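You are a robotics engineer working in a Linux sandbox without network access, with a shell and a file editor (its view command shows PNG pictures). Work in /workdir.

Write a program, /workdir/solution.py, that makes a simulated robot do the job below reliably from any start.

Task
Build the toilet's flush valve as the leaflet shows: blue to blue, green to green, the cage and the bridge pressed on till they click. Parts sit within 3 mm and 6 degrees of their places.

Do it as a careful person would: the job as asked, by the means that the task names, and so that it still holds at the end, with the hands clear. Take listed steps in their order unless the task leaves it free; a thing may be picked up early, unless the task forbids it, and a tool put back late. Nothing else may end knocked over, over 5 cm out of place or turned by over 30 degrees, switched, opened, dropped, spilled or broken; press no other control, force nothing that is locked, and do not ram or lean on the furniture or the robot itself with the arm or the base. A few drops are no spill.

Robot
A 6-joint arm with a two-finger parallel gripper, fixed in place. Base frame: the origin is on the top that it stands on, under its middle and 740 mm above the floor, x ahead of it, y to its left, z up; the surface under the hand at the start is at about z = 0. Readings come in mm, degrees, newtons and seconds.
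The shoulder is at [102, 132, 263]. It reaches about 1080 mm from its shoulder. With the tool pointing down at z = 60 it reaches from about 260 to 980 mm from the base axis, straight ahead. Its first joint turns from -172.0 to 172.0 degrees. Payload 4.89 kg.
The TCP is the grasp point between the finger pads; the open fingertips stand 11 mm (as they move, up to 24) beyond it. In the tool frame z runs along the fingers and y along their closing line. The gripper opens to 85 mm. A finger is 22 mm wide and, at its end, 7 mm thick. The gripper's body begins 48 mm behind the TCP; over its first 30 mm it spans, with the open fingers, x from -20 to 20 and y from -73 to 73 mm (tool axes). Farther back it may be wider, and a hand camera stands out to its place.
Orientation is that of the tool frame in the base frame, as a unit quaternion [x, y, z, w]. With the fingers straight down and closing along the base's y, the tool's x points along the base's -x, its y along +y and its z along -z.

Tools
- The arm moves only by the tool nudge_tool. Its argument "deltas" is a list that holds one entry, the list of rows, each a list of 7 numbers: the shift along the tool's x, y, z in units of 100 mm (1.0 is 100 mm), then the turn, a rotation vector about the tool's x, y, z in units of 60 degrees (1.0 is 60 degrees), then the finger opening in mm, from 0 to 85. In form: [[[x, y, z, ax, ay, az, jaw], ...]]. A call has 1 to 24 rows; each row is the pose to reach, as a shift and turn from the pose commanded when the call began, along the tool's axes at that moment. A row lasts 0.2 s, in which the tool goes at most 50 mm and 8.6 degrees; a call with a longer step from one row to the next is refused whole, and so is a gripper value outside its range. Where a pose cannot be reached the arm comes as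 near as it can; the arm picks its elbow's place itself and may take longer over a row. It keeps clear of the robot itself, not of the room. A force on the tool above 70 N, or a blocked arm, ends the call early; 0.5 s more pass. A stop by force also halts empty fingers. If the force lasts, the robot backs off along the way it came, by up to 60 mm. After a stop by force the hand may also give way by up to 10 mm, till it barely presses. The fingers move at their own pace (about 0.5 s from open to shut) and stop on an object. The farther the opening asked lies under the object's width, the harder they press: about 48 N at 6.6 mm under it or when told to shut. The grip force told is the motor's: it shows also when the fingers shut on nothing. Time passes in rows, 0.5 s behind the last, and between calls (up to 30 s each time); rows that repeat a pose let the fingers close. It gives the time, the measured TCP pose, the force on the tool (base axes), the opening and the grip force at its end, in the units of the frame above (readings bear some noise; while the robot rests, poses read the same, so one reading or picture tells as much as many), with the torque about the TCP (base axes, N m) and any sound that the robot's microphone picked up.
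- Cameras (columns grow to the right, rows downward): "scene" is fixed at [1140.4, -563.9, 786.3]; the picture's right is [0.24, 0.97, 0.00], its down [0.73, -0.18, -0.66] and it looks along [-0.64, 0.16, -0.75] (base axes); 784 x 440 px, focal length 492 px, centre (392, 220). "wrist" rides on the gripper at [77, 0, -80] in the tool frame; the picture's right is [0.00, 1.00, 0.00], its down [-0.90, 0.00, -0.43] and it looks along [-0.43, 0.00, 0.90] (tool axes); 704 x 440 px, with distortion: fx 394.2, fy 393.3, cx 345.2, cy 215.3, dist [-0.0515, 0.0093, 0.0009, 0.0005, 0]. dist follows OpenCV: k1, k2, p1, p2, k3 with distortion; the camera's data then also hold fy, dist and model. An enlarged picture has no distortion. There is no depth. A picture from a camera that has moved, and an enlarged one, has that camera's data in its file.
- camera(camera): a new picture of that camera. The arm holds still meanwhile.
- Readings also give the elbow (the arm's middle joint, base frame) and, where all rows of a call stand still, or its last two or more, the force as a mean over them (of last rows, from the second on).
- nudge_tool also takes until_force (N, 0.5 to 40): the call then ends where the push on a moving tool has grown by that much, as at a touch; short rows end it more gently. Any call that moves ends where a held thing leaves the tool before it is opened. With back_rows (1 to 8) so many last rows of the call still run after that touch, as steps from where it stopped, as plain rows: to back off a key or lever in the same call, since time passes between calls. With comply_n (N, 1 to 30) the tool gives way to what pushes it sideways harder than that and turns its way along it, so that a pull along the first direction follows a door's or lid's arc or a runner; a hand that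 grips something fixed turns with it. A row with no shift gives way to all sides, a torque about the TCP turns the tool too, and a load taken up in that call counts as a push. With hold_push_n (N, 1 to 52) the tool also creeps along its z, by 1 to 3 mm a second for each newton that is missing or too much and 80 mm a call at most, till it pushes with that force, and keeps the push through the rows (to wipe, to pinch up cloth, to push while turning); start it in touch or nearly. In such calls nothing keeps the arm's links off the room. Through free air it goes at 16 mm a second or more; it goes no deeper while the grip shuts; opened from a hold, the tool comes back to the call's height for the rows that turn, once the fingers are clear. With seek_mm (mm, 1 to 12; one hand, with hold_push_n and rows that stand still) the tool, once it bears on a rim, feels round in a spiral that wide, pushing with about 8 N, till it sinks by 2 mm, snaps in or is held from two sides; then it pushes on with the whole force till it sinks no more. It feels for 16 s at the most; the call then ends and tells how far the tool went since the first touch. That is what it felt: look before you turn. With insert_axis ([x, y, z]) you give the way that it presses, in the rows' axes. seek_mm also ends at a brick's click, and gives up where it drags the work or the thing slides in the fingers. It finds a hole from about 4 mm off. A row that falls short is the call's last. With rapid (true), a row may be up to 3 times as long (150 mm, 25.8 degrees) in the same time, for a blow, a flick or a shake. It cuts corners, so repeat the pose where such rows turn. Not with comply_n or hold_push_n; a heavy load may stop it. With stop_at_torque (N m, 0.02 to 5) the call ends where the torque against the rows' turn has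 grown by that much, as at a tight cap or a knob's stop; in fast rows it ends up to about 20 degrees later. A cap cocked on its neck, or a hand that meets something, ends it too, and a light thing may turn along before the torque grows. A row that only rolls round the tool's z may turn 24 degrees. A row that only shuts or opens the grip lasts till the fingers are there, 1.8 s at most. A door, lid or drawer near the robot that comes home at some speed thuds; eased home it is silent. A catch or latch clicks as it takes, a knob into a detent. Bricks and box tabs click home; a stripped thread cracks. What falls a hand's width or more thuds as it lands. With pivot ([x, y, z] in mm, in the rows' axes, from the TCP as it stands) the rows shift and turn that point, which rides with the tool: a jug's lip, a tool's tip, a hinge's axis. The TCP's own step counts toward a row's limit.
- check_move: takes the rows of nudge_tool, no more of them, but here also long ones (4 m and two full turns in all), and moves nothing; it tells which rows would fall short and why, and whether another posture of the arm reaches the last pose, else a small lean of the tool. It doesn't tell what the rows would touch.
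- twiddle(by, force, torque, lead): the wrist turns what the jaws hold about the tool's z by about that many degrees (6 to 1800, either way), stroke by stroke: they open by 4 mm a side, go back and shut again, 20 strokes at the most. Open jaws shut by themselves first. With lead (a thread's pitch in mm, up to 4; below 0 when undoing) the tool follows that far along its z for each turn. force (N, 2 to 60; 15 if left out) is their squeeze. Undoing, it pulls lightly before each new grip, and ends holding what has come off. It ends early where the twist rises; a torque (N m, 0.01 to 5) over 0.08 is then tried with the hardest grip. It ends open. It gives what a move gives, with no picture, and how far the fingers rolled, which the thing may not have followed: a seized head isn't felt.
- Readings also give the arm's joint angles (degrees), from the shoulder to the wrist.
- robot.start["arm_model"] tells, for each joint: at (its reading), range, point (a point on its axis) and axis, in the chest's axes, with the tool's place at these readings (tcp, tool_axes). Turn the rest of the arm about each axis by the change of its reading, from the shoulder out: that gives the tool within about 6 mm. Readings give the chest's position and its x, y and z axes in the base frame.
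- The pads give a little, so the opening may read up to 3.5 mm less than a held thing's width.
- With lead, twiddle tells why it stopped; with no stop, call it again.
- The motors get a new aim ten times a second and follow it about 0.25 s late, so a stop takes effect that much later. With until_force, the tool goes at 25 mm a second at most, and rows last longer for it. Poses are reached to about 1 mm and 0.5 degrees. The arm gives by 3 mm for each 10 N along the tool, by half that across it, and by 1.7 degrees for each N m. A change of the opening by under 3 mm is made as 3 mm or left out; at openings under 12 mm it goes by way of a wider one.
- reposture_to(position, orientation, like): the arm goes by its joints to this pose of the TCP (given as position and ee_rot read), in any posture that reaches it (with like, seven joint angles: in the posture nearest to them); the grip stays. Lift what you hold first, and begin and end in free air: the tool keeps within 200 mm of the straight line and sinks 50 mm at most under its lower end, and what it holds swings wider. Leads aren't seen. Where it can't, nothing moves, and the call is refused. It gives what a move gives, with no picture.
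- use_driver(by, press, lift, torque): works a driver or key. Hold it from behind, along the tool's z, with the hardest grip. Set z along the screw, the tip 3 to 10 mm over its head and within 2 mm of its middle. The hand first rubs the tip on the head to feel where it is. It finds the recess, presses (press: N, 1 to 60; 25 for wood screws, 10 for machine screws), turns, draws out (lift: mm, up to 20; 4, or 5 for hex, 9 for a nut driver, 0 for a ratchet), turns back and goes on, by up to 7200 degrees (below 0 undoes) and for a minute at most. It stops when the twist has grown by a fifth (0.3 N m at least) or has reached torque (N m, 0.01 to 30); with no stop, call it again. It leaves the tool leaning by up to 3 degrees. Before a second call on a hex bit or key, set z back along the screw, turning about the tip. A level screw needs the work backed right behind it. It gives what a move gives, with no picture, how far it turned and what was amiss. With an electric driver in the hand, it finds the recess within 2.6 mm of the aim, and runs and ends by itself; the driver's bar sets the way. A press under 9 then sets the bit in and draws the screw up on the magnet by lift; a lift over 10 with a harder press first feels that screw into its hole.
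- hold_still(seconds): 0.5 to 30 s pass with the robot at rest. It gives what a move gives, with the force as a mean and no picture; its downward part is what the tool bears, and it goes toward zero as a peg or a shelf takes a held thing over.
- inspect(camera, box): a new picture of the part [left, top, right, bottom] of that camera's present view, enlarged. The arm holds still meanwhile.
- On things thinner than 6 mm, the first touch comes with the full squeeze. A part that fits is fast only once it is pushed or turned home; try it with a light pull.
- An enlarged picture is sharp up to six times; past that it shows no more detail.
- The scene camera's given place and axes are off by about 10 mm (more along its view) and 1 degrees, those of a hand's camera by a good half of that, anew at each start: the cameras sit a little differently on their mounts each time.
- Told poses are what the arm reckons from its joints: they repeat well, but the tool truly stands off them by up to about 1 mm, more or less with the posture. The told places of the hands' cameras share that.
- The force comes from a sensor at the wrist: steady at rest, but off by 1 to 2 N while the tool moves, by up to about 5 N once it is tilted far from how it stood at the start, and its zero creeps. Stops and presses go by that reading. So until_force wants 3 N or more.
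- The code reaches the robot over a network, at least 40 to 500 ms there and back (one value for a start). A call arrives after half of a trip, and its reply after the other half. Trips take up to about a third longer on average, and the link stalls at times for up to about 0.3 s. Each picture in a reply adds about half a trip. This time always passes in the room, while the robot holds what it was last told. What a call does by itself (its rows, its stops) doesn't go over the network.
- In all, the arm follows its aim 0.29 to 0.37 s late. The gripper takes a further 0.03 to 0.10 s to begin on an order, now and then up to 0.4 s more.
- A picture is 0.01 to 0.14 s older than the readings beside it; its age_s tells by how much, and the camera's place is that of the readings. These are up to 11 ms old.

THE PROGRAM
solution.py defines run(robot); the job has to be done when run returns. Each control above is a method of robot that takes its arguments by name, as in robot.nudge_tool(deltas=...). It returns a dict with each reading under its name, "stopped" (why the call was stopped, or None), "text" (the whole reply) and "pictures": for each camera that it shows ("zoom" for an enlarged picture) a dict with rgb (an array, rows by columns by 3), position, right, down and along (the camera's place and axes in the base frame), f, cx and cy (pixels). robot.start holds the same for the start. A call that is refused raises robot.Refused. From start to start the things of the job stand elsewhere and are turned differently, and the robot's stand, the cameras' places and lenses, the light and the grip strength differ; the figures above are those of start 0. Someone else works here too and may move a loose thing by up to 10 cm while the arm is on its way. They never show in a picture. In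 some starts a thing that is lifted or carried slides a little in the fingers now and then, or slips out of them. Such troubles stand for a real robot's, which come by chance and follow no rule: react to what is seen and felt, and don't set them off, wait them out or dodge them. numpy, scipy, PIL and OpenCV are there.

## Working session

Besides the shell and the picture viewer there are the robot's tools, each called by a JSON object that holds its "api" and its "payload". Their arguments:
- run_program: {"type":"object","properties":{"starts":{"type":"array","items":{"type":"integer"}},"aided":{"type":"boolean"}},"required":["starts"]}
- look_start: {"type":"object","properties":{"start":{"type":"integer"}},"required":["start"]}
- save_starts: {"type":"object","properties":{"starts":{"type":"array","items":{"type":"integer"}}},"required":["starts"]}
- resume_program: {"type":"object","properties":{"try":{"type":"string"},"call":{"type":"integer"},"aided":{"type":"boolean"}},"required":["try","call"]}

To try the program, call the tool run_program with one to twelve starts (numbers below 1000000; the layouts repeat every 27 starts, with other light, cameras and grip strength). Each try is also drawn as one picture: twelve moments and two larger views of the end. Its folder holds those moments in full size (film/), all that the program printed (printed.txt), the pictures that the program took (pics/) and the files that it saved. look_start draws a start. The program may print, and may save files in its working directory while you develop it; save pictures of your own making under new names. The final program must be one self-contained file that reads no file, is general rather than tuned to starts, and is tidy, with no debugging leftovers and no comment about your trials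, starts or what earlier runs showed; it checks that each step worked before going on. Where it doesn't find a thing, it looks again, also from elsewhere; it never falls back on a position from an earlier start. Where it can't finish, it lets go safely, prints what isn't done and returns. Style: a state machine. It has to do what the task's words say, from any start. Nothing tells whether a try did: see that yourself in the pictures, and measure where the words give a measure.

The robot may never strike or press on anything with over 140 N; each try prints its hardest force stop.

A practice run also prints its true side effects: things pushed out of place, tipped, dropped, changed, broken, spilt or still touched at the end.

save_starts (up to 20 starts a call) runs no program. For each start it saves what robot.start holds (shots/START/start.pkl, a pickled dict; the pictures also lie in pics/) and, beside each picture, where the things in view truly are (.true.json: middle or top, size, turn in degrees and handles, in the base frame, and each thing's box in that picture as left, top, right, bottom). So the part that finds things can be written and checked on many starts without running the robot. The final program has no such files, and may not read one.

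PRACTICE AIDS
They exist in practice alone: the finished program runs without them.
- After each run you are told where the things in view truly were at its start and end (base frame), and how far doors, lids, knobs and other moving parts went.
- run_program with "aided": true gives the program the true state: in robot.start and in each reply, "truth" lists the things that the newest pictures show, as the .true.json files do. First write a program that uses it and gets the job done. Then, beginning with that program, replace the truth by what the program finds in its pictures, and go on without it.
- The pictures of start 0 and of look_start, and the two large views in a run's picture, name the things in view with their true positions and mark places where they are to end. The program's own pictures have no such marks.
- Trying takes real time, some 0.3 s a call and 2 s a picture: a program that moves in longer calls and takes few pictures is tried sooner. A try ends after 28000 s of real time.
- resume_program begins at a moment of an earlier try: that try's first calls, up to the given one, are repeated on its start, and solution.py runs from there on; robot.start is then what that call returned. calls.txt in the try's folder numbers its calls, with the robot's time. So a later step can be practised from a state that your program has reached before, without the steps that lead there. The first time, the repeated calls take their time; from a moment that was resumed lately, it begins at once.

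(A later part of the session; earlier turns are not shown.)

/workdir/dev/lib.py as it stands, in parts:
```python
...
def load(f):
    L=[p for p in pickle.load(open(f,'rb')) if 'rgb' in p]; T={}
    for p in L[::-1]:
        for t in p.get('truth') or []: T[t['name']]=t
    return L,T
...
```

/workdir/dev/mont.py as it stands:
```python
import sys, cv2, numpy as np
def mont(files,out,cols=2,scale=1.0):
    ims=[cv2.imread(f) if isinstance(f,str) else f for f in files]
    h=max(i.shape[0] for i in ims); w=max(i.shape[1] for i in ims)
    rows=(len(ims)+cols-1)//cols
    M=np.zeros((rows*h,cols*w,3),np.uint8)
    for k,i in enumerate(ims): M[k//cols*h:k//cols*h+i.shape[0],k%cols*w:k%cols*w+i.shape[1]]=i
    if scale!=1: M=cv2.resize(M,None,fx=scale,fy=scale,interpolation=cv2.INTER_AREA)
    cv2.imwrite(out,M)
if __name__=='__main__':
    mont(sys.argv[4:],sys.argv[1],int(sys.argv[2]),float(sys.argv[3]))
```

```bash
cd /workdir; cat dev/src/50_*.py dev/src/60_*.py; cat dev/lib.py dev/sub.py
```

```text
# ---------------------------------------------------------------- the arm

SHOULDER = np.array([60.0, 0.0, 263.0])
UPPER_ARM, FOREARM, OFFSET, LINK, HAND = 425, 392, 134, 100, 242
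LOWEST_JOINTS = np.array([-112, -45, 22, -55, 30, -170])
HIGHEST_JOINTS = np.array([160, 105, 156, 262, 150, 170])


def joints_of(pose):
    """Pan, lift, elbow, pitch, bend and roll for a pose of the tool, or None if the arm is too short."""
    z = pose[:3, 2]
    wrist = pose[:3, 3] - HAND * z - SHOULDER
    pan = np.arctan2(wrist[1], wrist[0]) - np.arcsin(OFFSET / max(OFFSET, np.hypot(*wrist[:2])))
    out, side = np.array([np.cos(pan), np.sin(pan), 0]), np.array([-np.sin(pan), np.cos(pan), 0])
    link = unit([-z[2] * side[1], z[2] * side[0], z @ out])
    ahead, up = wrist @ out - LINK * link @ out, wrist[2] - LINK * link[2]
    cosine = (ahead ** 2 + up ** 2 - UPPER_ARM ** 2 - FOREARM ** 2) / (2 * UPPER_ARM * FOREARM)
    if abs(cosine) > 1:
        return None
    elbow = np.arccos(cosine)
    lift = np.arctan2(ahead, up) - np.arctan2(FOREARM * np.sin(elbow), UPPER_ARM + FOREARM * cosine)
    pitch = lift + elbow + np.arctan2(link[2], link @ out)
    roll = np.arctan2(pose[:3, 1] @ link, -pose[:3, 0] @ link)
    return np.degrees([pan, lift, elbow, pitch, np.arccos(z @ side), roll])


def posture_for(pose):
    """The joints for a pose if the arm takes it without meeting itself or a joint's end, else None."""
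    joints = joints_of(pose)
    if joints is None or norm((pose[:3, 3] - SHOULDER)[:2]) < 240:
        return None
    return joints if (joints > LOWEST_JOINTS).all() and (joints < HIGHEST_JOINTS).all() else None


def arm_at(joints):
    """The tool's pose, and the arm's links as (one end, other end, radius), the shoulder first."""
    pan, lift, elbow, pitch, bend, roll = np.radians(joints)
    out, side = np.array([np.cos(pan), np.sin(pan), 0]), np.array([-np.sin(pan), np.cos(pan), 0])
    link = np.cos(pitch - lift - elbow) * out + np.sin(pitch - lift - elbow) * Z
    z = np.cos(bend) * side + np.sin(bend) * np.cross(side, link)
    x = -np.cos(roll) * link - np.sin(roll) * np.cross(z, link)
    middle = SHOULDER + UPPER_ARM * (np.sin(lift) * out + np.cos(lift) * Z)
    end = middle + FOREARM * (np.sin(lift + elbow) * out + np.cos(lift + elbow) * Z)
    corner = end + OFFSET * side
    wrist = corner + LINK * link
    pose = np.eye(4)
    pose[:3] = np.column_stack([x, np.cross(z, x), z, wrist + HAND * z])
    return pose, [(SHOULDER + 90 * side, SHOULDER + 152 * side, 62), (SHOULDER + 138 * side, middle + 138 * side, 54),
                  (middle + 150 * side, middle, 60), (middle, end, 46), (end - 15 * side, corner, 44),
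                  (corner - 20 * link, wrist, 44), (wrist - 20 * z, wrist + 60 * z, 43)]


BOWL = np.array([(np.sin(down) * np.cos(round_), np.sin(down) * np.sin(round_), -np.cos(down))
                 for down in spread(0, np.pi / 2, 0.4) for round_ in spread(0, 2 * np.pi, 0.4 / (np.sin(down) + 0.1))[1:]])


def underside(links):
    """Points on the lower side of the links."""
    return np.vstack([(a + np.outer(spread(0, 1, 25 / norm(b - a)), b - a))[:, None] + r * BOWL
                      for a, b, r in links]).reshape(-1, 3)


@cache
def hand_points(opening):
    """Points on the fingers' ends, and on the rest of the hand."""
    skin = hand_shape(opening).skin
    ends = skin[:, 2] > tip_of(opening) - 36
    return skin[ends], skin[~ends][::3]


class Terrain:
    """A map of how high the things reach. What is above it can come down and go up again freely."""

    def __init__(self, things, centre, reach, cell, margins):
        self.corner, self.cell, self.margins = np.asarray(centre)[:2] - reach, cell, margins
        self.count = int(2 * reach / cell)
        heights = np.zeros((self.count, self.count), np.float32)
        for thing in things:
            points = carry(thing.pose, thing.shape.skin)
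            np.maximum.at(heights, self.cells(points), points[:, 2])
        heights[[0, -1]] = heights[:, [0, -1]] = 0
        heights = cv2.morphologyEx(heights, cv2.MORPH_CLOSE, np.ones((int(4 / cell) | 1,) * 2, np.uint8))
        self.maps = []
        for margin in margins:
            steps = np.arange(-int(margin / cell), int(margin / cell) + 1) * cell
            self.maps.append(cv2.dilate(heights, (np.hypot(steps, steps[:, None]) <= margin).astype(np.uint8)))

    def cells(self, points):
        return tuple(np.clip((points[:, :2] - self.corner) / self.cell, 0, self.count - 1).astype(int).T)

    def room(self, points, headroom=None):
        """The widest margin that the points keep sideways and, unless a headroom is given, above the map."""
        cells, room = self.cells(points), 0
        for margin, heights in zip(self.margins, self.maps):
            if (points[:, 2] - heights[cells]).min() < (headroom or margin):
                break
            room = margin
        return room


def near_terrain(things, centre):
    return Terrain(things, centre, 130, 1, (1.5, 2.3, 3.2, 4.5, 6, 9))


def wide_terrain(things):
    return Terrain(things, (300, 0), 1250, 4, (4.1, 8.1, 16.1, 32.1))
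# ---------------------------------------------------------------- planning

PITCHES = (0, 8, 16, 24, 32, 45, 58, 70, 80, 90, 105, 120, 135, 150, 165, 180)
SPINS = [frame(turn=spin * Z) for spin in range(0, 360, 15)]
STEEPEST, PARKING_COST, LET_GO, SAFE_HEIGHT = 75, 45, 8, 170
NEVER = np.inf


class Hold:
    """A way to hold a part: the tool's pose in the part's frame."""

    def __init__(self, part, pose, width, cost=0.0):
        self.part, self.pose, self.width, self.cost = part, pose, width, cost

    @cached_property
    def fits(self):
        """Whether only the pads touch the part."""
        return hand_shape(self.width + 4).gap(carry(inverse(self.pose), self.part.shape.skin)) > 1.6


@cache
def holds_of(part):
    """Holds at all pitches, in groups of the same orientation; long contact near the pads' middle costs least."""
    groups = []
    for (turn, width, low, high, half), pitch in itertools.product(part.grips, {*PITCHES, *np.negative(PITCHES[:-1])}):
        zone = np.array([(x, 0, z) for x in spread(-half, half, 2) for z in spread(low, high, 0.5)])
        axes = FLIP @ frame(turn=pitch * Y)
        x, _, z = carry(inverse(axes), zone).T
        step, holds = max(1.0, (high - low) / 10), []
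        shifts = np.arange(-12, 13) * max(3, 1.5 * step)
        for across, tip in itertools.product(x.mean() + shifts, np.arange(z.min() + 4, z.max() + 12, step)):
            touch = (np.abs(x - across) < 10) & (z < tip) & (z > tip - 34)
            contact = np.hypot(np.ptp(x[touch]), np.ptp(z[touch])) if touch.any() else 0
            if contact >= 4:
                cost = 20 * max(0, 1 - contact / min(24, high - low)) + 1.5 * abs(x[touch].mean() - across)
                cost += 3 * max(0, 7 - (tip - z[touch].min())) + 0.1 * abs(tip - z[touch].mean() - 12)
                cost += 0.3 * abs(zone[touch, 0].mean())
                pose = frame(turn=turn * Z) @ axes @ frame((across, 0, tip - tip_of(width)))
                holds.append(Hold(part, pose, width, cost))
        groups.append(sorted(holds, key=lambda hold: hold.cost))
    return groups


class Move:
    """Where the tool goes to take or leave a part, with the hold and the fingers' opening there."""

    def __init__(self, cost=NEVER, tool=None, hold=None, opening=None, goal=None, fitting=False):
        self.cost, self.tool, self.hold, self.opening = cost, tool, hold, opening
        self.goal, self.fitting = goal, fitting


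def cheapest(*moves):
    return min(moves, key=lambda move: move.cost)


def lean_of(tool):
    return np.degrees(np.arccos(np.clip(-tool[2, 2], -1, 1)))


def lean_cost(tool):
    """Leaning costs, and more with the camera on the lower side."""
    return 0.35 * lean_of(tool) + 15 * max(0, -tool[2, 0])


def turning_cost(a, b):
    return np.abs(a - b) @ (0.03, 0.02, 0.02, 0.03, 0.03, 0.025)


def stance_cost(terrain, joints, opening):
    """The cost of standing so, by the room that the hand's body and the arm have."""
    tool, links = arm_at(joints)
    room = terrain.room(carry(tool, hand_points(opening)[1]))
    room = room and min(room, terrain.room(underside(links[2:])))
    if not room:
        return NEVER
    strain = max(0, 36 - joints[2]) + max(0, joints[2] - 146) + max(0, abs(joints[5]) - 155) + max(0, -100 - joints[0])
    return 60 / room + 0.6 * strain + 100 / (1 + terrain.room(underside(links[:2]))) ** 2


def upright_forms(part):
    """The part's pose, and the poses that look the same; a round part gets its y axis level."""
    poses = [part.pose] + [part.pose @ frame(2 * part.shape.middle * Z, 180 * X)] * part.reversible
    if part.shape.boxes:
        return poses
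    level = [pose @ frame(turn=np.degrees(np.arctan2(pose[2, 1], pose[2, 0])) * Z) for pose in poses]
    return [pose @ spin for pose in level if pose[2, 2] > -0.5 or not part.reversible for spin in SPINS]


class Planner:
    """Chooses how to take a part and where to bring it."""

    def __init__(self, bench, part, joints, barred=()):
        self.bench, self.part, self.joints, self.barred = bench, part, joints, barred
        self.others = [thing for thing in bench.scenery if thing is not part]
        self.wide = wide_terrain(self.others)
        self.terrains, self.deliveries = {}, {}

    def near(self, point):
        key = tuple(np.round(point[:2] / 20))
        if key not in self.terrains:
            self.terrains[key] = near_terrain(self.others, point)
        return self.terrains[key]

    def reach_cost(self, tool, opening, rise):
        """The cost of coming straight down to this pose, and the joints there."""
        joints = posture_for(tool)
        if joints is None or posture_for(raised(tool, rise)) is None:
            return NEVER, None
        if any(norm(tool[:3, 3] - other[:3, 3]) < 40 and norm(turn_of(inverse(other) @ tool)) < 25 for other in self.barred):
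            return 60 + stance_cost(self.wide, joints, opening), joints
        return stance_cost(self.wide, joints, opening), joints

    def leaving(self, hold, goals, lean, drop, rise, fitting):
        """The best way to leave the held part in one of the goal poses."""
        best, opening = Move(), min(85, hold.width + LET_GO)
        options = [(goal, goal @ hold.pose) for goal in goals]
        if not options or lean_of(options[0][1]) > lean:
            return best
        fingers = np.vstack([hand_points(hold.width)[0], hand_points(opening)[0]])
        for goal, tool in options:
            terrain = self.near(goal[:3, 3])
            for short in np.arange(0, drop + 1, 2):
                room = terrain.room(carry(tool, fingers) + short * Z, 1.5)
                cost = (1 + fitting) * lean_cost(tool) + 2 * short + (30 / room if room else NEVER)
                if cost < best.cost:
                    extra, joints = self.reach_cost(raised(tool, short), opening, rise)
                    cost += extra + (turning_cost(joints, self.joints) if extra < NEVER else 0)
                    best = cheapest(best, Move(cost, raised(tool, short), hold, opening, goal, fitting))
                    break
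        return best

    def fitting(self, hold):
        part = self.part
        seat = self.bench.base.pose @ frame(part.seat)
        goals = [seat] if part.shape.boxes else [seat @ spin for spin in SPINS]
        return self.leaving(hold, goals, part.lean, part.drop, part.entry - part.seat[2] + 20, True)

    def parking(self, hold, rest, cost):
        """The best way to put the part down on the bare table in this rest."""
        centred = frame(-carry(rest, self.part.shape.middle) * (1, 1, 0)) @ rest
        goals = [frame(spot) @ spin @ centred for spot in self.free_spots for spin in SPINS[::2]]
        best = self.leaving(hold, goals, 91, 2, 70, False)
        best.cost += cost
        return best

    @cached_property
    def free_spots(self):
        """Places near the valve where the table is seen to be bare and the arm has its full freedom."""
        disc = np.array([carry(spin, r * X) for spin in SPINS for r in np.linspace(15, self.part.shape.radius + 20, 4)])
        spots = [carry(frame(SHOULDER * X, pan * Z), r * X) for pan in range(-96, 121, 3) for r in range(380, 780, 25)]
        chosen = []
        for spot in sorted(spots, key=lambda spot: norm(spot - self.bench.base.middle) + abs(norm(spot) - 580)):
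            if len(chosen) < 4 and all(norm(spot - other) > 100 for other in chosen):
                if self.wide.room(spot + disc + Z, 0.5) > 8 and self.bench.bare(spot + disc):
                    chosen.append(spot)
        return chosen

    def delivery(self, hold, tilt):
        """The best way on with the part in this hold: to its seat, else to the table to be taken better."""
        if hold not in self.deliveries:
            part, about = self.part, frame(turn=180 * Z)
            lying = PARKING_COST * (1 if tilt > 130 else 2.5)
            move = self.fitting(hold)
            for rest, cost in ((part.rests[0], PARKING_COST if part.stands else NEVER),
                               (part.rests[1], lying), (about @ part.rests[1] @ about, lying)):
                if move.cost > cost + 15:
                    move = cheapest(move, self.parking(hold, rest, cost))
            self.deliveries[hold] = move
        return self.deliveries[hold]

    def taking(self):
        """The best way to take the part, counting in the way to bring it to its place."""
        part, best = self.part, Move()
        tilt = angle(part.pose[:3, 2], Z)
        without, with_ = self.near(part.middle), near_terrain(self.others + [part], part.middle)
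        options = []
        for form, holds in itertools.product(upright_forms(part), holds_of(part)):
            tool = form @ holds[0].pose
            if lean_of(tool) < STEEPEST and abs(tool[2, 1]) < 0.6:
                later = 0.7 * lean_of(holds[0].pose) if lean_of(holds[0].pose) <= part.lean else PARKING_COST
                options += [(lean_cost(tool) + hold.cost + min(later, PARKING_COST), form, hold) for hold in holds]
        for least, form, hold in sorted(options, key=first):
            if least + 12 > best.cost:
                break
            if hold in self.deliveries and lean_cost(form @ hold.pose) + hold.cost + self.deliveries[hold].cost + 7 > best.cost:
                continue
            tool = form @ hold.pose
            joints = posture_for(tool)
            room, opening = self.finger_room(tool, hold.width, without, with_) if joints is not None else (0, 0)
            if not room:
                continue
            extra = 45 / room + turning_cost(joints, self.joints)
            if least + extra + 7 < best.cost and hold.fits:
                cost = lean_cost(tool) + hold.cost + extra + self.reach_cost(tool, opening, 60)[0]
                if cost < best.cost:
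                    best = cheapest(best, Move(cost + self.delivery(hold, tilt).cost, tool, hold, opening))
        return best

    @staticmethod
    def finger_room(tool, width, without, with_):
        """The most room that the fingers can have on their way down and shut, and the opening that gives it."""
        best, swept = (0, 0), NEVER
        for opening in sorted({min(85, width + more) for more in (0, 8, 14, 22, 32, 42)}):
            points = carry(tool, hand_points(opening)[0])
            swept = min(swept, without.room(points, 1.5))
            if swept <= best[0]:
                break
            if opening > width:
                best = max(best, (min(swept, with_.room(points, 1.5)), opening), key=first)
        return best

    def pressing(self, top):
        """The tool's pose with its fingertips on this point of the part."""
        best, opening = Move(), self.part.press
        for spin in SPINS:
            tool = frame(top) @ (self.bench.base.pose * np.c_[np.ones((4, 3)), (0, 0, 0, 1)]) @ spin @ FLIP
            tool = tool @ frame(-tip_of(opening) * Z)
            cost, joints = self.reach_cost(tool, opening, 40)
            if cost < NEVER:
                best = cheapest(best, Move(cost + turning_cost(joints, self.joints), tool, opening=opening))
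        return best


def viewpoint(bench, joints, target, distance, unlike=()):
    """A pose of the tool from which the wrist camera sees the target, if possible turned well away from earlier views."""
    terrain, mount, best = wide_terrain(bench.scenery), CAMERA @ bench.wrist_camera.pose, Move()
    for spin, lean, scale in itertools.product(SPINS, (0, -12, -25, 12, 25), (1, 1.25)):
        tool = spin @ FLIP @ frame(turn=lean * Y)
        camera = tool @ mount
        camera[:3, 3] = target - distance * scale * unit(camera[:3, 2] - 0.1 * camera[:3, 1])
        tool = camera @ inverse(mount)
        posture = posture_for(tool)
        if posture is None or tool[2, 3] < SAFE_HEIGHT - 20:
            continue
        cost = turning_cost(posture, joints) + 0.2 * abs(lean - 5) + 30 * (scale - 1)
        cost += 0.5 * max([0] + [80 - norm(turn_of(inverse(view.told) @ camera)) for view in unlike])
        if cost < best.cost:
            sight = np.linspace(camera[:3, 3], target + 170 * Z * 0 + 0.55 * (camera[:3, 3] - target), 12)
            cost += stance_cost(terrain, posture, 85) + 200 / (1 + terrain.room(carry(tool, hand_points(85)[0])))
            cost += 30 * (not terrain.room(sight))
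            best = cheapest(best, Move(cost, tool))
    return best.tool
import sys,pickle,glob,time; sys.path.insert(0,'/workdir/dev')
for _f in sorted(glob.glob('/workdir/dev/src/*.py')): exec(compile(open(_f).read(),_f,'exec'))
from mont import mont
np.set_printoptions(precision=2,suppress=True,linewidth=200)
SETS=(0,1,2,3,4,6,8,10,11,13,16,18)
def load(f):
    L=[p for p in pickle.load(open(f,'rb')) if 'rgb' in p]; T={}
    for p in L[::-1]:
        for t in p.get('truth') or []: T[t['name']]=t
    return L,T
def draw(v,things,rgb,k=1,scenery=(),col=(0,0,255)):
    im=cv2.resize(rgb[:,:,::-1],None,fx=k,fy=k,interpolation=cv2.INTER_CUBIC)
    for t in things:
        P,_,_=v.outline(t,list(scenery))
        for p in v.pixels(carry(t.pose,P)): cv2.circle(im,tuple((((p+.5)*k-.5)*16).astype(int)),13,col,-1,cv2.LINE_AA,4)
    return im
def snap(v,t,mm=16):
    P,Tn,_=v.outline(t,[]); rel=inverse(v.pose)@t.pose; q=carry(rel,P); px=v.project(q); n=unit((v.project(carry(rel,P+.1*Tn))-px)[:,::-1]*(-1,1)); k=v.f/np.median(q[:,2])
    im=cv2.GaussianBlur(v.tone,(0,0),max(1,.4*k)); gx=cv2.Sobel(im,-1,1,0); gy=cv2.Sobel(im,-1,0,1); best=(-1,0,0); g=np.arange(-mm,mm+.1,.8)
    for dx in g:
        q=px[None]+np.stack([dx+0*g,g],1)[:,None]*k
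        s=np.minimum(norm(sample(gx,q)*n[None,:,:1]+sample(gy,q)*n[None,:,1:]),.5).mean(1); j=s.argmax()
        if s[j]>best[0]: best=(s[j],dx,g[j])
    return np.array([best[1],best[2],0])
def calibrated(s):
    L,T=load(f'/workdir/runs/008_start{s}/log.pkl'); cam,sc=Camera(),Camera(); V={p['name']:View(p,sc if 'scene' in p['name'] else cam,0,not p['name'].endswith('z')) for p in L}
    for p in L: V[p['name']].rgb=p['rgb']; V[p['name']].jaw=p['grip']
    cam.pose,sc.pose,B=pickle.load(open('/workdir/tmp/cal.pkl','rb'))[s]
    return V,T,Thing(base_shape(),B)
def ortho(v,pose,hx,hy,k,step=20):
    x,y=np.meshgrid(np.arange(-hx,hx,1/k),np.arange(hy,-hy,-1/k)); im=sample(v.rgb,v.pixels(carry(pose,np.dstack([x,y,0*x]))),cv2.INTER_CUBIC)[:,:,::-1].copy()
    for a in range(-300,301,step):
        for b in range(-300,301,step): cv2.circle(im,(int((a+hx)*k),int((hy-b)*k)),2 if a and b else 3,(0,0,255),-1)
    return im
def fitdims(model,x0,sig,spans,dsig=3.):
    """model(dict)->list of (view,Thing); outlines must keep their point count"""
    keys=list(x0); x=np.array([x0[k] for k in keys],float); xi=x.copy(); s=np.array([sig.get(k,dsig) for k in keys],float)
    for sp in spans:
        obs=[]
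        for v,t in model(dict(zip(keys,x))):
            eye=carry(inverse(t.pose),v.pose[:3,3]); A,_=t.shape.outline(eye); P,Tn,_=v.outline(t,getattr(t,'scenery',[]))
            if len(P)<5: obs.append(None); continue
            from scipy.spatial import cKDTree
            idx=cKDTree(A).query(P)[1]; W=carry(t.pose,P); px=v.pixels(W); n=unit((v.pixels(carry(t.pose,P+.1*Tn))-px)[:,::-1]*(-1,1)); mm=np.median(norm(W-v.pose[:3,3]))/v.f
            o,w=v.edges(px,n,max(.9,sp/mm)); obs.append((idx,px,n,o*mm,w/max(sp,mm,.5)**2,mm,len(A)))
        J=[]
        for i in range(len(x)):
            y=x.copy(); y[i]+=1e-3; col=[]
            for (v,t),o in zip(model(dict(zip(keys,y))),obs):
                if o is None: continue
                A,_=t.shape.outline(carry(inverse(t.pose),v.pose[:3,3]))
                col.append(((v.pixels(carry(t.pose,A[o[0]]))-o[1])*o[2]).sum(1)*o[5]/1e-3 if len(A)==o[6] else 0*o[3])
            J.append(np.concatenate(col))
        J=np.array(J).T; r=np.concatenate([o[3] for o in obs if o]); w=np.concatenate([o[4] for o in obs if o])
        x=x+np.linalg.solve(J.T@(J*w[:,None])+np.diag(1/s**2),J.T@(w*r)-(x-xi)/s**2)
    return dict(zip(keys,x))
def show(d): print({k:round(float(v),2) for k,v in d.items() if k[0]!='_'})
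def sub(p,*pairs):
    p=p if '/' in p else __import__('glob').glob('/workdir/dev/src/'+p+'*')[0]
    s=open(p).read()
    for a,b in pairs:
        if isinstance(a,tuple):
            i=s.index(a[0]); j=s.index(a[1],i+1) if a[1] else len(s); s=s[:i]+b+s[j:]
        else:
            assert s.count(a)==1,(a,s.count(a)); s=s.replace(a,b)
    open(p,'w').write(s)
```

```bash
cd /workdir; cat dev/x2.py; for f in t3 t5 t8 t9; do echo "## $f"; cat tmp/$f.py; done; cat tmp/t5.sh tmp/t8.sh
```

```text
import pickle
MOUNT=np.eye(4); MOUNT[:3]=np.column_stack([[0,1,0],[-.9030,0,-.4297],[-.4297,0,.9030],[76.87,0,-79.8]])
def tcp(r):
    T=np.eye(4); T[:3,:3]=Rotation.from_quat(r['ee_rot']).as_matrix(); T[:3,3]=r['position']; return T
def rv(T): return np.degrees(cv2.Rodrigues(T[:3,:3])[0].ravel())
def tip(w): return 11+57*(np.sqrt(1-(np.sin(np.radians(40))-(85-w)/114)**2)-np.cos(np.radians(40)))
def down(p,yaw): return frame(p,[0,0,yaw])@frame(turn=[180,0,0])
class H:
    def __init__(s,robot): s.r=robot; s.last=robot.start; s.T=tcp(robot.start); s.jaw=85; s.log=[]; s.truth={}; s.see(robot.start)
    def see(s,r):
        for t in r.get('truth') or []: s.truth[t['name']]=t
    def call(s,rows,tag='',**o):
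        r=s.r.nudge_tool(deltas=[[list(map(float,x)) for x in rows]],**o); s.last=r; s.T=tcp(r)
        s.log.append(dict(name='move',tag=tag,o=o,**{k:v for k,v in r.items() if k not in('pictures','truth')}))
        if tag: print(tag,r['time_s'],r['position'],'F',r['ft_force'],'w',r['grip_width'],r['grip_force'],r['stopped'],{k:v for k,v in r.items() if 'sound' in k or 'hear' in k})
        return r
    def go(s,T,step=45,turn=8,tag='',**o):
        D=inverse(s.T)@T; v=rv(D); n=int(max(np.linalg.norm(D[:3,3])/step,np.linalg.norm(v)/turn))+1
        if n>24:
            s.go(s.T@frame(D[:3,3]/2,v/2),step,turn,**o); return s.go(T,step,turn,tag,**o)
        return s.call([[*(D[:3,3]*k/n/100),*(v*k/n/60),s.jaw] for k in range(1,n+1)],tag,**o)
    def stay(s,n=3,tag='',**o): return s.call([[0]*6+[s.jaw]]*n,tag,**o)
    def far(s,T):
        q0=joints_of(s.T); q1=joints_of(T); P=[pose_of(q0+(q1-q0)*t) for t in np.linspace(0,1,41)]
        L=sum(max(np.linalg.norm((inverse(a)@b)[:3,3])/44,np.linalg.norm(rv(inverse(a)@b))/7.5) for a,b in zip(P,P[1:])); n=int(L*1.1)+1
        P=[pose_of(q0+(q1-q0)*k/n) for k in range(1,n+1)]
        for i in range(0,n,20):
            D=[inverse(s.T)@p for p in P[i:i+20]]; s.call([[*(d[:3,3]/100),*(rv(d)/60),s.jaw] for d in D])
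    def pic(s,name,box=(0,0,704,440),cam='wrist'):
        r=s.r.inspect(camera=cam,box=list(box)) if cam=='wrist' else s.r.camera(camera='scene'); s.see(r)
        P=dict(r['pictures']['zoom' if cam=='wrist' else 'scene']); P.update(name=name,truth=r.get('truth'),tcp=s.T.copy(),grip=s.last['grip_width']); s.log.append(P)
        if cam=='wrist': s.T=View(P).told@inverse(MOUNT)
def up(T,z): T=T.copy(); T[2,3]=z; return T
def run(robot):
    h=H(robot)
    try: job(h)
    finally: pickle.dump(h.log,open('log.pkl','wb'))
def job(h):
    b=h.truth['flush valve base']; by=b['yaw']; B=frame([*b['centre'][:2],0],[0,0,by])
    def best(p,yaws,near):
        c=[(abs(joints_of(down(p,y))[5]-near),y) for y in yaws if joints_of(down(p,y)) is not None]; return min(c)[1]
    JOB=[('valve seal',48,2,7,0,29,(45,135,225,315)),('overflow tube',24,6,30,0,24.3,(45,135,225,315)),('valve cage',57,7,30,0,17,(45,135,225,315)),
         ('blue float',37,5,9,-58,39.4,(0,180)),('green float',37,5,9,58,65.4,(0,180)),('button bridge',38,7,22,0,104,(0,180)),
         ('large flush button',26.7,5,7,-20,104,(0,180)),('small flush button',18.6,5,7,20,104,(0,180))]
    h.pic('scene',cam='scene'); JOB=JOB[5:]
    for name,w,sq,lap,x,seat,yaws in JOB:
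        t=h.truth[name]; c=np.array(t['centre'],float); ht=t['size'][2]; ht=8.4 if w==48 else ht
        others=[np.array(o['centre'][:2])-c[:2] for n,o in h.truth.items() if n!=name and 'centre' in o and n in [j[0] for j in JOB]]
        def room(y):
            d=np.array([-np.sin(np.radians(y)),np.cos(np.radians(y))]); return min(min(np.linalg.norm(o-k*d*40) for o in others for k in(1,-1)),70)
        ys=list(range(0,360,15)); m=max(map(room,ys)); ys=[y for y in ys if room(y)>m-5]
        if 'bridge' in name: ys=[t['yaw'],t['yaw']+180]
        foot=t['foot_top_z'][0]; y=best([*(c[:2]*.9),60],ys,0)
        G=down([*c[:2],foot+ht-lap+tip(w)],y)
        if 'bridge' in name:
            tr=np.array(h.truth['valve top tray']['centre'])-c; ax=np.array([np.cos(np.radians(t['yaw'])),np.sin(np.radians(t['yaw'])),0]); sg=np.sign(tr@ax)
            P=frame(c,[0,0,t['yaw']])@frame(turn=[0,-sg*t['tilt'],0])@frame([0,0,-18]); G=P@down([0,0,36-lap+tip(w)],y-t['yaw']); yaws=(y-t['yaw'],)
            G=max((G@frame([0,0,12],[a,0,0])@frame([0,0,-12]) for a in (14,-14)),key=lambda g:g[:2,2]@c[:2])
        h.jaw=min(85,w+20); h.far(up(G,200)); h.go(G@frame([0,0,-60])); h.pic(name+' hover')
        h.go(G@frame([0,0,-30])); h.go(G,5,until_force=8); h.jaw=w-sq; h.stay(4,name+' grip')
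        h.go(up(h.T,h.T[2,3]+20),10); zt=ht-lap+tip(w); h.go(up(h.T,max(140+zt,h.T[2,3])))
        p=carry(B,[x,0,seat+zt]); Q=down(p,best(p,[by+a for a in yaws],joints_of(h.T)[5]))
        top={'valve seal':36,'overflow tube':46,'valve cage':101,'button bridge':127}.get(name,127 if 'float' in name else 142)
        h.far(up(Q,(140 if 'flush' not in name else 155)+zt)); h.go(up(Q,top+8+zt)); h.pic(name+' held'); h.pic(name+' heldz',(200,200,504,440)); print('  held',h.truth[name]['centre'],h.truth[name]['tilt'],np.round(h.T[:3,3],1),'zt',round(zt,1))
        r=h.go(up(Q,Q[2,3]-(0 if 'blue' in name else 6 if 'flush' not in name else 3)),5,tag=' down',until_force=6)
        if r['stopped'] and h.T[2,3]>Q[2,3]+5:
            r=h.stay(3,' seek',hold_push_n=8,seek_mm=4); print(r['text'][:300])
            if h.T[2,3]>Q[2,3]+5: h.go(up(h.T,Q[2,3]-3),5,tag=' down2',until_force=6)
        if name in('valve cage','button bridge'):
            h.stay(6,' push12',hold_push_n=12); h.jaw=w+14; h.stay(3); h.go(up(h.T,190)); h.pic('pre'); print('  pre',h.truth[name]['foot_top_z'],h.truth[name]['tilt'])
            h.jaw=0; top=h.truth[name]['foot_top_z'][1]; h.go(up(Q,top+24+8)); h.go(up(Q,top+24-5),3,tag=' touch',until_force=5)
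            for f in (15,25,35,45):
                r=h.stay(6,' push%d'%f,hold_push_n=f)
                if 'heard' in r: break
            h.go(up(h.T,h.T[2,3]+20))
        h.jaw=min(85,w+14); h.stay(3,' open'); h.go(up(h.T,max(h.T[2,3]+40,190))); h.pic(name+' done'); print('  done',h.truth[name]['centre'],h.truth[name]['foot_top_z'],h.truth[name]['tilt'],'base',h.truth['flush valve base']['centre'],h.truth['flush valve base']['yaw'])
        h.go(up(h.T,230))
    h.jaw=85
    for yaw,tilt,z in ((45,-10,240),(135,-30,200),(270,-30,200)):
        P=frame(turn=[0,0,by+yaw])@frame(turn=[180,0,0])@frame(turn=[0,tilt+25 if tilt==-10 else -tilt-10,0]); C=P@MOUNT
        P[:3,3]=B[:3,3]+[0,0,90]-C[:3,2]*260-C[:3,3]
        if joints_of(P) is not None and P[2,3]>185: h.far(P); h.pic('end',(120,60,584,350))
## t3
exec(open('/workdir/dev/lib.py').read())
NAMES=['valve seal','overflow tube','valve cage','blue float','green float','button bridge','large flush button','small flush button']
def surveyed(s):
    L,T=load(f'runs/008_start{s}/log.pkl'); D={p['name']:p for p in L}; b=Bench()
    b.sketch(b.add(D['scene0'],b.scene_camera)); cam,sc,B=pickle.load(open('tmp/cal.pkl','rb'))[s]
    rough=b.base.pose; b.wrist_camera.pose=cam; b.base.pose=B; shift=frame(B[:3,3]-rough[:3,3])
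    for th in placed(b.leaflet,*b.trays): th.pose=shift@th.pose
    b.scene_camera.pose=inverse(b.views[0].told)@shift@b.views[0].told; b.views[0].rgb=D['scene0']['rgb']
    for k in ('base','far','near'):
        v=b.add(D[k],b.wrist_camera); v.hand=[Thing(hand_shape(D[k]['grip']),v.told@inverse(CAMERA))]; v.rgb=D[k]['rgb']
    b.settle(); return b,T
if __name__=='__main__':
  for s in SETS:
    t0=time.time(); b,T=surveyed(s); line=f'{s:2}'
    for th in (b.base,b.leaflet,*b.trays):
        if th.pose is None: line+=' | none'; continue
        t=min((t for t in T.values() if 'centre' in t and th.name in t['name']),key=lambda t:norm(th.pose[:2,3]-t['centre'][:2]))
        line+=f" | {b.rating(th,b.witnesses(th)):.2f} {norm(th.pose[:2,3]-t['centre'][:2]):3.1f} {(turn_of(th.pose)[2]-t['yaw']+180)%360-180:4.1f} "+(t['name'][6:9]+str(np.array(th.options)) if th.name=='tray' else '')
    print(line,round(time.time()-t0,1))
## t5
__name__='x'; exec(open('/workdir/tmp/t3.py').read())
def crop(v,p,c,scen=(),k=4,r=45):
    im=draw(v,[p] if p.pose is not None else [],v.rgb,k,scen); r=int(r*k); x,y=(v.pixels(np.array(c,float))*k).astype(int)
    im=cv2.copyMakeBorder(im,r,r,r,r,cv2.BORDER_CONSTANT); return im[max(y,0):y+2*r,max(x,0):x+2*r]
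ims=[]
for s in (list(map(int,sys.argv[2:])) or SETS):
    b,T=surveyed(s); line=f'{s:2}'; t0=time.time()
    for i in (3,4,0,2,1,5,6,7): b.find(b.parts[i],b.views[1:])
    for p,n in zip(b.parts,NAMES):
        t=T[n]
        if p.pose is None: line+=' |      none     '; continue
        e=norm(p.middle-t['centre']); a=angle(p.pose[:3,2],Z); line+=f" |{b.rating(p,b.witnesses(p)):.2f} {e:4.1f} {a:3.0f}/{t['tilt']:<3.0f}"
        if e>5 or abs(a-t['tilt'])>6:
            v=min(b.views[1:],key=lambda v:norm(v.pixels(p.middle)-v.centre)); ims.append(crop(v,p,p.middle,b.scenery,*((1.5,100) if p.shape.radius>40 else (3,50))))
    print(line,round(time.time()-t0,1),flush=True)
cv2.imwrite(f'tmp/{sys.argv[1]}.png',np.hstack([cv2.resize(i,(300,300)) for i in ims]) if ims else np.zeros((9,9,3)))
## t8
__name__='x'; exec(open('/workdir/tmp/t3.py').read())
for s in map(int,sys.argv[1:]):
    import os
    if os.path.exists(f'tmp/b{s}.pkl'): poses=pickle.load(open(f'tmp/b{s}.pkl','rb')); b,T=surveyed(s)
    else:
        b,T=surveyed(s)
        for i in (3,4,0,2,1,5,6,7): b.find(b.parts[i],b.views[1:])
        poses=[p.pose for p in b.parts]; pickle.dump(poses,open(f'tmp/b{s}.pkl','wb'))
    for p,x in zip(b.parts,poses): p.pose=x
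    q=posture_for(viewpoint(b,np.array([0,0,100,100,90,0.]),b.base.middle,300)); line=f'{s:2}'
    for p in b.parts:
        if p.pose is None: line+='| none'; continue
        t0=time.time(); P=Planner(b,p,q); m=P.taking()
        if m.cost<NEVER:
            d=P.deliveries[m.hold]; line+=f"|{m.cost:3.0f} {lean_of(m.tool):2.0f}>{lean_of(d.tool):2.0f}{'' if d.fitting else 'P' if d.goal[2,2]>.5 else 'L'} h{m.hold.cost:.0f} {time.time()-t0:.0f}s"
        else: line+=f'| NEVER {time.time()-t0:.0f}s'
        b.base.shape=b.base.shape.joined(p.shape,p.seat); p.pose=None
    print(line,flush=True)
## t9
__name__='x'; exec(open('/workdir/tmp/t3.py').read())
from collections import Counter
for a in sys.argv[1:]:
    s,i=map(int,a.split(':')); b,T=surveyed(s); poses=pickle.load(open(f'tmp/b{s}.pkl','rb'))
    for p,x in zip(b.parts,poses): p.pose=x
    for p in b.parts[:i]: b.base.shape=b.base.shape.joined(p.shape,p.seat); p.pose=None
    p=b.parts[i]; q=np.array([0,0,100,100,90,0.]); P=Planner(b,p,q); print(s,p.name,'r',round(norm(p.middle[:2]-(60,0))),'axis.out',round(p.pose[:3,2]@unit(p.middle-SHOULDER*X),2),'spots',np.round(P.free_spots).tolist())
    wo,wi=P.near(p.middle),near_terrain(P.others+[p],p.middle); R={}
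    for form,holds in itertools.product(upright_forms(p),holds_of(p)):
        t=form@holds[0].pose
        if lean_of(t)>=STEEPEST or abs(t[2,1])>=.6 or lean_of(holds[0].pose)>125: continue
        c=R.setdefault((int(round(lean_of(holds[0].pose))),int(round(lean_of(t)/8)*8)),Counter())
        for h in holds:
            t=form@h.pose; j=posture_for(t)
            if j is None:
                k=joints_of(t); c['far' if k is None else 'lim%d'%np.argmax((k<LOWEST_JOINTS)|(k>HIGHEST_JOINTS))]+=1; continue
            room,o=P.finger_room(t,h.width,wo,wi)
            c['room' if not room else 'fits' if not h.fits else 'reach' if P.reach_cost(t,o,60)[0]==NEVER else 'deliv' if P.delivery(h,90).cost==NEVER else 'OK']+=1
    print('  ',*[f'{k}{dict(c)}'.replace("'",'').replace(': ','') for k,c in sorted(R.items())][-22:])
    if i==0:
        m=P.taking(); h=m.hold; f=P.fitting(h); print(f.cost,h.pose.round(2))
        for spin in SPINS[::2]:
            t=b.base.pose@frame(p.seat)@spin@h.pose; F=np.vstack([hand_points(48)[0],hand_points(56)[0]]); print([P.near(t[:3,3]).room(carry(t,F)+k*Z,1.5) for k in(0,2)],carry(t,F)[:,2].min().round(1),P.reach_cost(t,56,26)[0],end='; ')
    if s==1:
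        v=b.views[0]; im=v.rgb[:,:,::-1].copy(); disc=np.array([carry(spin, r * X) for spin in SPINS for r in np.linspace(15, p.shape.radius + 20, 4)])
        for spot in [carry(frame(SHOULDER * X, pan * Z), r * X) for pan in range(-84, 121, 4) for r in range(420, 720, 30)]:
            cv2.circle(im,tuple(v.pixels(spot).astype(int)),2,(255*int(P.wide.room(spot + disc + Z, 0.5) > 30),0,255*b.bare(spot+disc)),-1)
        cv2.imwrite('tmp/v1.png',im)
(python3 tmp/t5.py a 0 1 2 3 4 6 > tmp/a.txt & python3 tmp/t5.py b 8 10 11 13 16 18 > tmp/b.txt; wait); cat tmp/a.txt tmp/b.txt; python3 dev/mont.py tmp/v1.png 1 1 tmp/a.png tmp/b.png
(python3 tmp/t8.py 0 1 2 3 4 6 > tmp/a.txt 2>&1 & python3 tmp/t8.py 8 10 11 13 16 18 > tmp/b.txt 2>&1; wait); cat tmp/a.txt tmp/b.txt
```

View /workdir/start0/pics/000_scene.png

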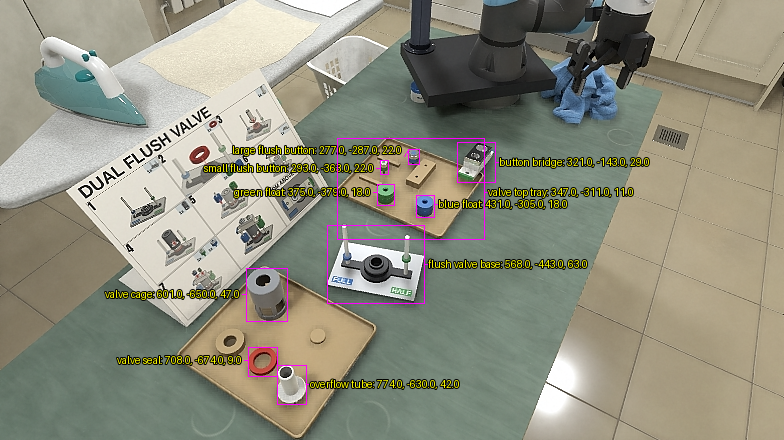

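```bash
cd /workdir; python3 - <<'E'
import pickle
for f in ('runs/009_start7/log.pkl','runs/010_start7/log.pkl'):
    L=pickle.load(open(f,'rb'))
    for p in L:
        if p['name']=='move' and p['tag']:
            print(p['tag'],p['time_s'],p['position'],p['ft_force'],p['grip_width'],p['grip_force'],str(p['stopped'])[:60],p.get('heard'))
    print([ (p['name']) for p in L if 'rgb' in p])
print([p for p in L if p['name']=='move'][5])
E
grep -n "reposture\|check_move" -A3 dev/collect.py | head -40; cat runs/010_start7/calls.txt | head -5; ls runs runs/010_start7
```

```text
valve seal grip 11.3 [254.4, -372.8, 26.6] [0.1, -0.3, 0.2] 47.4 3.0 None None
 down 20.5 [280.2, -524.7, 48.9] [0.1, -0.3, 0.2] 46.7 2.9 stopped in row 5: the force on the tool changed by as much a None
 open 22.2 [280.2, -524.6, 49.1] [-0.2, 0.0, 0.4] 62.1 0.0 None None
overflow tube grip 34.5 [314.0, -257.4, 74.1] [-0.2, 0.0, 0.5] 24.0 40.0 None None
 down 45.1 [280.1, -524.5, 96.2] [-0.4, -0.2, 1.2] 23.7 31.8 stopped in row 8: the force on the tool changed by as much a None
 open 46.8 [280.1, -524.5, 96.2] [-0.1, -0.3, 0.4] 38.4 0.0 None None
valve cage grip 58.1 [364.2, -370.0, 79.8] [-0.2, -0.4, 0.7] 57.0 50.4 None None
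 down 69.7 [280.3, -524.9, 95.3] [-0.5, 0.2, 1.5] 57.0 50.3 stopped in row 20: the force on the tool changed by as much  None
 push10 71.8 [280.1, -525.1, 95.1] [-1.5, 1.9, 9.8] 57.0 50.3 None None
 push20 73.9 [280.4, -525.2, 94.9] [-2.5, 3.1, 19.7] 57.0 50.2 None None
 push30 76.0 [280.0, -524.7, 92.5] [-6.5, 7.8, 29.2] 57.0 50.8 None snap
 push40 78.2 [281.4, -525.9, 84.1] [-1.6, 5.4, 32.8] 57.0 50.8 None None
 push50 80.2 [281.8, -526.3, 77.8] [-0.9, 8.2, 48.8] 57.0 50.3 None None
 rest 81.3 [281.8, -526.3, 77.7] [-1.0, 8.1, 48.4] 57.0 49.9 None None
 open 83.8 [281.8, -526.3, 77.8] [-0.3, -0.1, 0.4] 71.7 0.1 None None
blue float grip 96.2 [256.8, -799.7, 46.0] [0.1, -0.4, 0.8] 36.5 29.4 None None
 down 108.1 [222.2, -529.0, 81.9] [-0.1, 0.3, 2.7] 36.5 29.8 None None
 open 109.8 [222.3, -528.9, 80.8] [-0.4, 0.0, 0.5] 51.5 0.0 None None
green float grip 123.2 [322.0, -740.0, 46.4] [0.1, 0.1, 0.1] 38.1 39.6 None None
 down 135.3 [337.8, -520.4, 108.2] [-0.7, -0.8, 1.7] 38.1 39.6 stopped in row 16: the force on the tool changed by as much  None
 open 137.1 [338.7, -520.8, 108.1] [-0.3, -0.1, 0.6] 50.9 0.1 None None
['valve seal hover', 'valve seal held', 'valve seal heldz', 'valve seal done', 'overflow tube hover', 'overflow tube held', 'overflow tube heldz', 'overflow tube done', 'valve cage hover', 'valve cage held', 'valve cage heldz', 'valve cage done', 'blue float hover', 'blue float held', 'blue float heldz', 'blue float done', 'green float hover', 'green float held', 'green float heldz', 'green float done']
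button bridge grip 154.3 [493.7, -817.5, 45.8] [1.2, -0.7, 3.1] 38.1 50.5 None None
 down 167.5 [280.1, -524.1, 158.1] [-0.2, -0.7, -0.2] 38.1 51.1 stopped in row 5: the force on the tool changed by as much a None
 seek 171.6 [278.5, -524.6, 137.7] [-0.4, -0.1, 1.7] 38.1 50.2 stopped in row 3: it sank and bears again, or is held from t None
 push12 173.7 [278.6, -524.8, 137.6] [-0.9, 2.9, 10.6] 38.1 50.5 None None
 touch 180.7 [279.8, -523.9, 165.3] [0.1, -0.3, 1.3] 0.0 41.7 stopped in row 5: the force on the tool changed by as much a None
 push15 182.8 [279.9, -524.2, 165.1] [-1.1, 4.7, 17.5] 0.0 41.7 None None
 push25 184.9 [279.7, -523.8, 163.9] [-1.8, 7.2, 25.2] 0.0 41.8 None snap
 open 187.9 [279.8, -523.7, 174.2] [0.2, 0.3, -0.1] 52.5 0.1 None None
large flush button grip 201.8 [314.6, -836.8, 59.9] [0.0, 0.1, 0.7] 26.9 30.1 None None
 down 212.3 [260.2, -525.9, 167.9] [-0.1, 0.1, 1.7] 26.9 30.0 stopped in row 9: the force on the tool changed by as much a None
 seek 218.7 [259.6, -525.3, 167.9] [1.2, 1.0, 1.5] 26.9 30.0 stopped in row 3: it sank and bears again, or is held from t None
 down2 219.9 [259.7, -525.6, 167.9] [0.7, -0.7, 1.2] 26.9 30.2 stopped in row 3: the force on the tool changed by as much a None
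 open 221.6 [259.7, -525.5, 167.9] [0.2, -0.1, 0.5] 40.3 0.0 None None
small flush button grip 235.0 [390.6, -791.9, 56.2] [-0.3, -0.2, 0.8] 18.9 30.3 None None
 down 245.4 [300.0, -522.7, 168.3] [0.4, 0.0, 1.6] 18.2 29.6 stopped in row 9: the force on the tool changed by as much a None
 seek 253.0 [301.9, -522.1, 168.1] [-0.3, -1.5, 0.5] 18.2 29.8 stopped in row 3: it sank and bears again, or is held from t None
 down2 254.3 [301.8, -522.2, 167.9] [-0.7, -0.9, 0.9] 18.2 29.6 stopped in row 2: the force on the tool changed by as much a None
 open 256.0 [301.9, -522.2, 167.9] [-0.2, -0.1, 0.5] 32.3 0.0 None None
['scene', 'button bridge hover', 'button bridge held', 'button bridge heldz', 'pre', 'button bridge done', 'large flush button hover', 'large flush button held', 'large flush button heldz', 'large flush button done', 'small flush button hover', 'small flush button held', 'small flush button heldz', 'small flush button done', 'end', 'end', 'end']
{'name': 'move', 'tag': 'button bridge grip', 'o': {}, 'stopped': None, 'text': "time_s: 154.3\nposition: [493.7, -817.5, 45.8]\nee_rot: [0.974, 0.179, -0.047, 0.132]\nft_force: [1.2, -0.7, 3.1]\nmean force: [0.38, -0.93, 2.65]\ntorque: [0.14, 0.01, 0.04]\ngrip_width: 38.1\ngrip_force: 50.5\njoint angles: [-68.2, 71.1, 0.0, 40.8, 125.8, 98.2, 90.0]\nelbow: [216.2, -370.9, 401.0]\njoints allow a turn about the tool's z of: [80.0, -260.0]\nchest position: [-0.1, -0.1, 263.1]\nchest axes: [[1.0, 0.0, 0.0], [0.0, 1.0, -0.0001], [0.0, 0.0001, 1.0]]", 'time_s': 154.3, 'position': [493.7, -817.5, 45.8], 'ee_rot': [0.974, 0.179, -0.047, 0.132], 'ft_force': [1.2, -0.7, 3.1], 'mean force': [0.38, -0.93, 2.65], 'torque': [0.14, 0.01, 0.04], 'grip_width': 38.1, 'grip_force': 50.5, 'joint angles': [-68.2, 71.1, 0.0, 40.8, 125.8, 98.2,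 90.0], 'elbow': [216.2, -370.9, 401.0], "joints allow a turn about the tool's z of": [80.0, -260.0], 'chest position': [-0.1, -0.1, 263.1], 'chest axes': [[1.0, 0.0, 0.0], [0.0, 1.0, -0.0001], [0.0, 0.0001, 1.0]]}
213:        try: last=robot.reposture_to(position=list(map(float,P[:3,3])),orientation=list(map(float,Rotation.from_matrix(P[:3,:3]).as_quat())),like=list(map(float,np.insert(q,2,0))))
214-        except robot.Refused as e: print('refused',e,q); continue
215-        pass
216-        keep(robot.inspect(camera='wrist',box=[0,0,704,440]),'zoom',name)
1 1.0 s nudge_tool
2 4.3 s nudge_tool
3 6.1 s nudge_tool
4 6.3 s inspect
5 7.5 s nudge_tool
runs:
002_start0
003_start0
004_start1
004_start13
004_start16
004_start6
005_start16
006_start8
008_start0
008_start1
008_start10
008_start11
008_start13
008_start16
008_start18
008_start2
008_start3
008_start4
008_start6
008_start8
009_start0
009_start7
010_start7
011_start6

runs/010_start7:
calls.txt
film
film.png
log.pkl
pics
printed.txt
solution.py
```

```bash
cd /workdir; df -h . | tail -1; ls runs/010_start7/pics | head -8; cat runs/010_start7/pics/$(ls runs/010_start7/pics | grep json | sed -n 3p) | head -c 700; echo; cat runs/010_start7/printed.txt | tail -12 | cut -c1-400; free -g | head -2; sed -n 195,225p dev/collect.py
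```

```text
/dev/vda        252G  1.9G   80G   3% /
117_scene.json
117_scene.png
122_zoom.json
122_zoom.png
132_zoom.json
132_zoom.png
133_zoom.json
133_zoom.png
{"position": [202.7, -528.9, 252.4], "right": [-0.073, 0.9973, -0.0021], "down": [0.9025, 0.0669, 0.4255], "along": [0.4246, 0.0292, -0.9049], "f": 374.6, "cx": 345.3, "cy": 216.6, "age_s": 0.042}
ee_rot: [-0.039, 0.999, -0.006, -0.005]
ft_force: [-0.3, -1.5, 0.5]
mean force: [-0.1, 0.48, 8.36]
torque: [-0.03, 0.0, 0.0]
grip_width: 18.2
grip_force: 29.8
joint angles: [-78.3, 21.5, 0.0, 108.0, 130.1, 90.6, -82.8]
elbow: [98.1, -151.0, 658.9]
joint
 down2 254.3 [301.8, -522.2, 167.9] F [-0.7, -0.9, 0.9] w 18.2 29.6 stopped in row 2: the force on the tool changed by as much as was asked; the commanded pose now lies on the row's line, as far along as the tool got {}
 open 256.0 [301.9, -522.2, 167.9] F [-0.2, -0.1, 0.5] w 32.3 0.0 None {}
  done [301.0, -522.0, 134.0] [116.0, 151.0] 0 base [280.0, -525.0, 63.0] 4.0
               total        used        free      shared  buff/cache   available
Mem:               3           0           3           0           0           3
def run(robot):
    last=robot.start; log=[]
    def keep(r,key,name):
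        P=dict(r['pictures'][key]); P.update(name=name,truth=r.get('truth'),tcp=tcp(last),joints=last['joint angles'],grip=last['grip_width']); log.append(P)
    keep(last,'scene','scene0')
    T={t['name']:np.array(t['centre']) for t in last['truth'] if 'centre' in t}
    a=(T['valve seal']+T['valve cage']+T['overflow tube'])/3; b=(T['blue float']+T['green float']+T['small flush button']+T['large flush button'])/4
    if np.hypot(*a[:2])<np.hypot(*b[:2]): a,b=b,a
    for name,c,roll in (('far',a,-70),('base',T['flush valve base'],10),('near',b,100)):
        c=np.array([c[0],c[1],20.]); best=None
        for yaw in range(0,360,10):
            for tilt in (-25,-15,0,10):
                P=frame(turn=[0,0,yaw])@frame(turn=[180,0,0])@frame(turn=[0,-tilt,0]); C=P@MOUNT
                P[:3,3]=c-C[:3,2]*(310+C[2,3]-20)/-C[2,2]-C[:3,3]; q=joints_of(P)
                if not okq(q) or np.hypot(P[0,3]-60,P[1,3])<380: continue
                cost=abs(q[5]-roll)+2*abs(tilt+8)
                if best is None or cost<best[0]: best=(cost,P,q)
        _,P,q=best
        try: last=robot.reposture_to(position=list(map(float,P[:3,3])),orientation=list(map(float,Rotation.from_matrix(P[:3,:3]).as_quat())),like=list(map(float,np.insert(q,2,0))))
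        except robot.Refused as e: print('refused',e,q); continue
        pass
        keep(robot.inspect(camera='wrist',box=[0,0,704,440]),'zoom',name)
        keep(robot.inspect(camera='wrist',box=[150,93,540,337]),'zoom',name+'z')
        if name=='base': keep(robot.camera(camera='scene'),'scene','scene1')
    keep(robot.camera(camera='scene'),'scene','scene2')
    pickle.dump(log,open('log.pkl','wb'))
```

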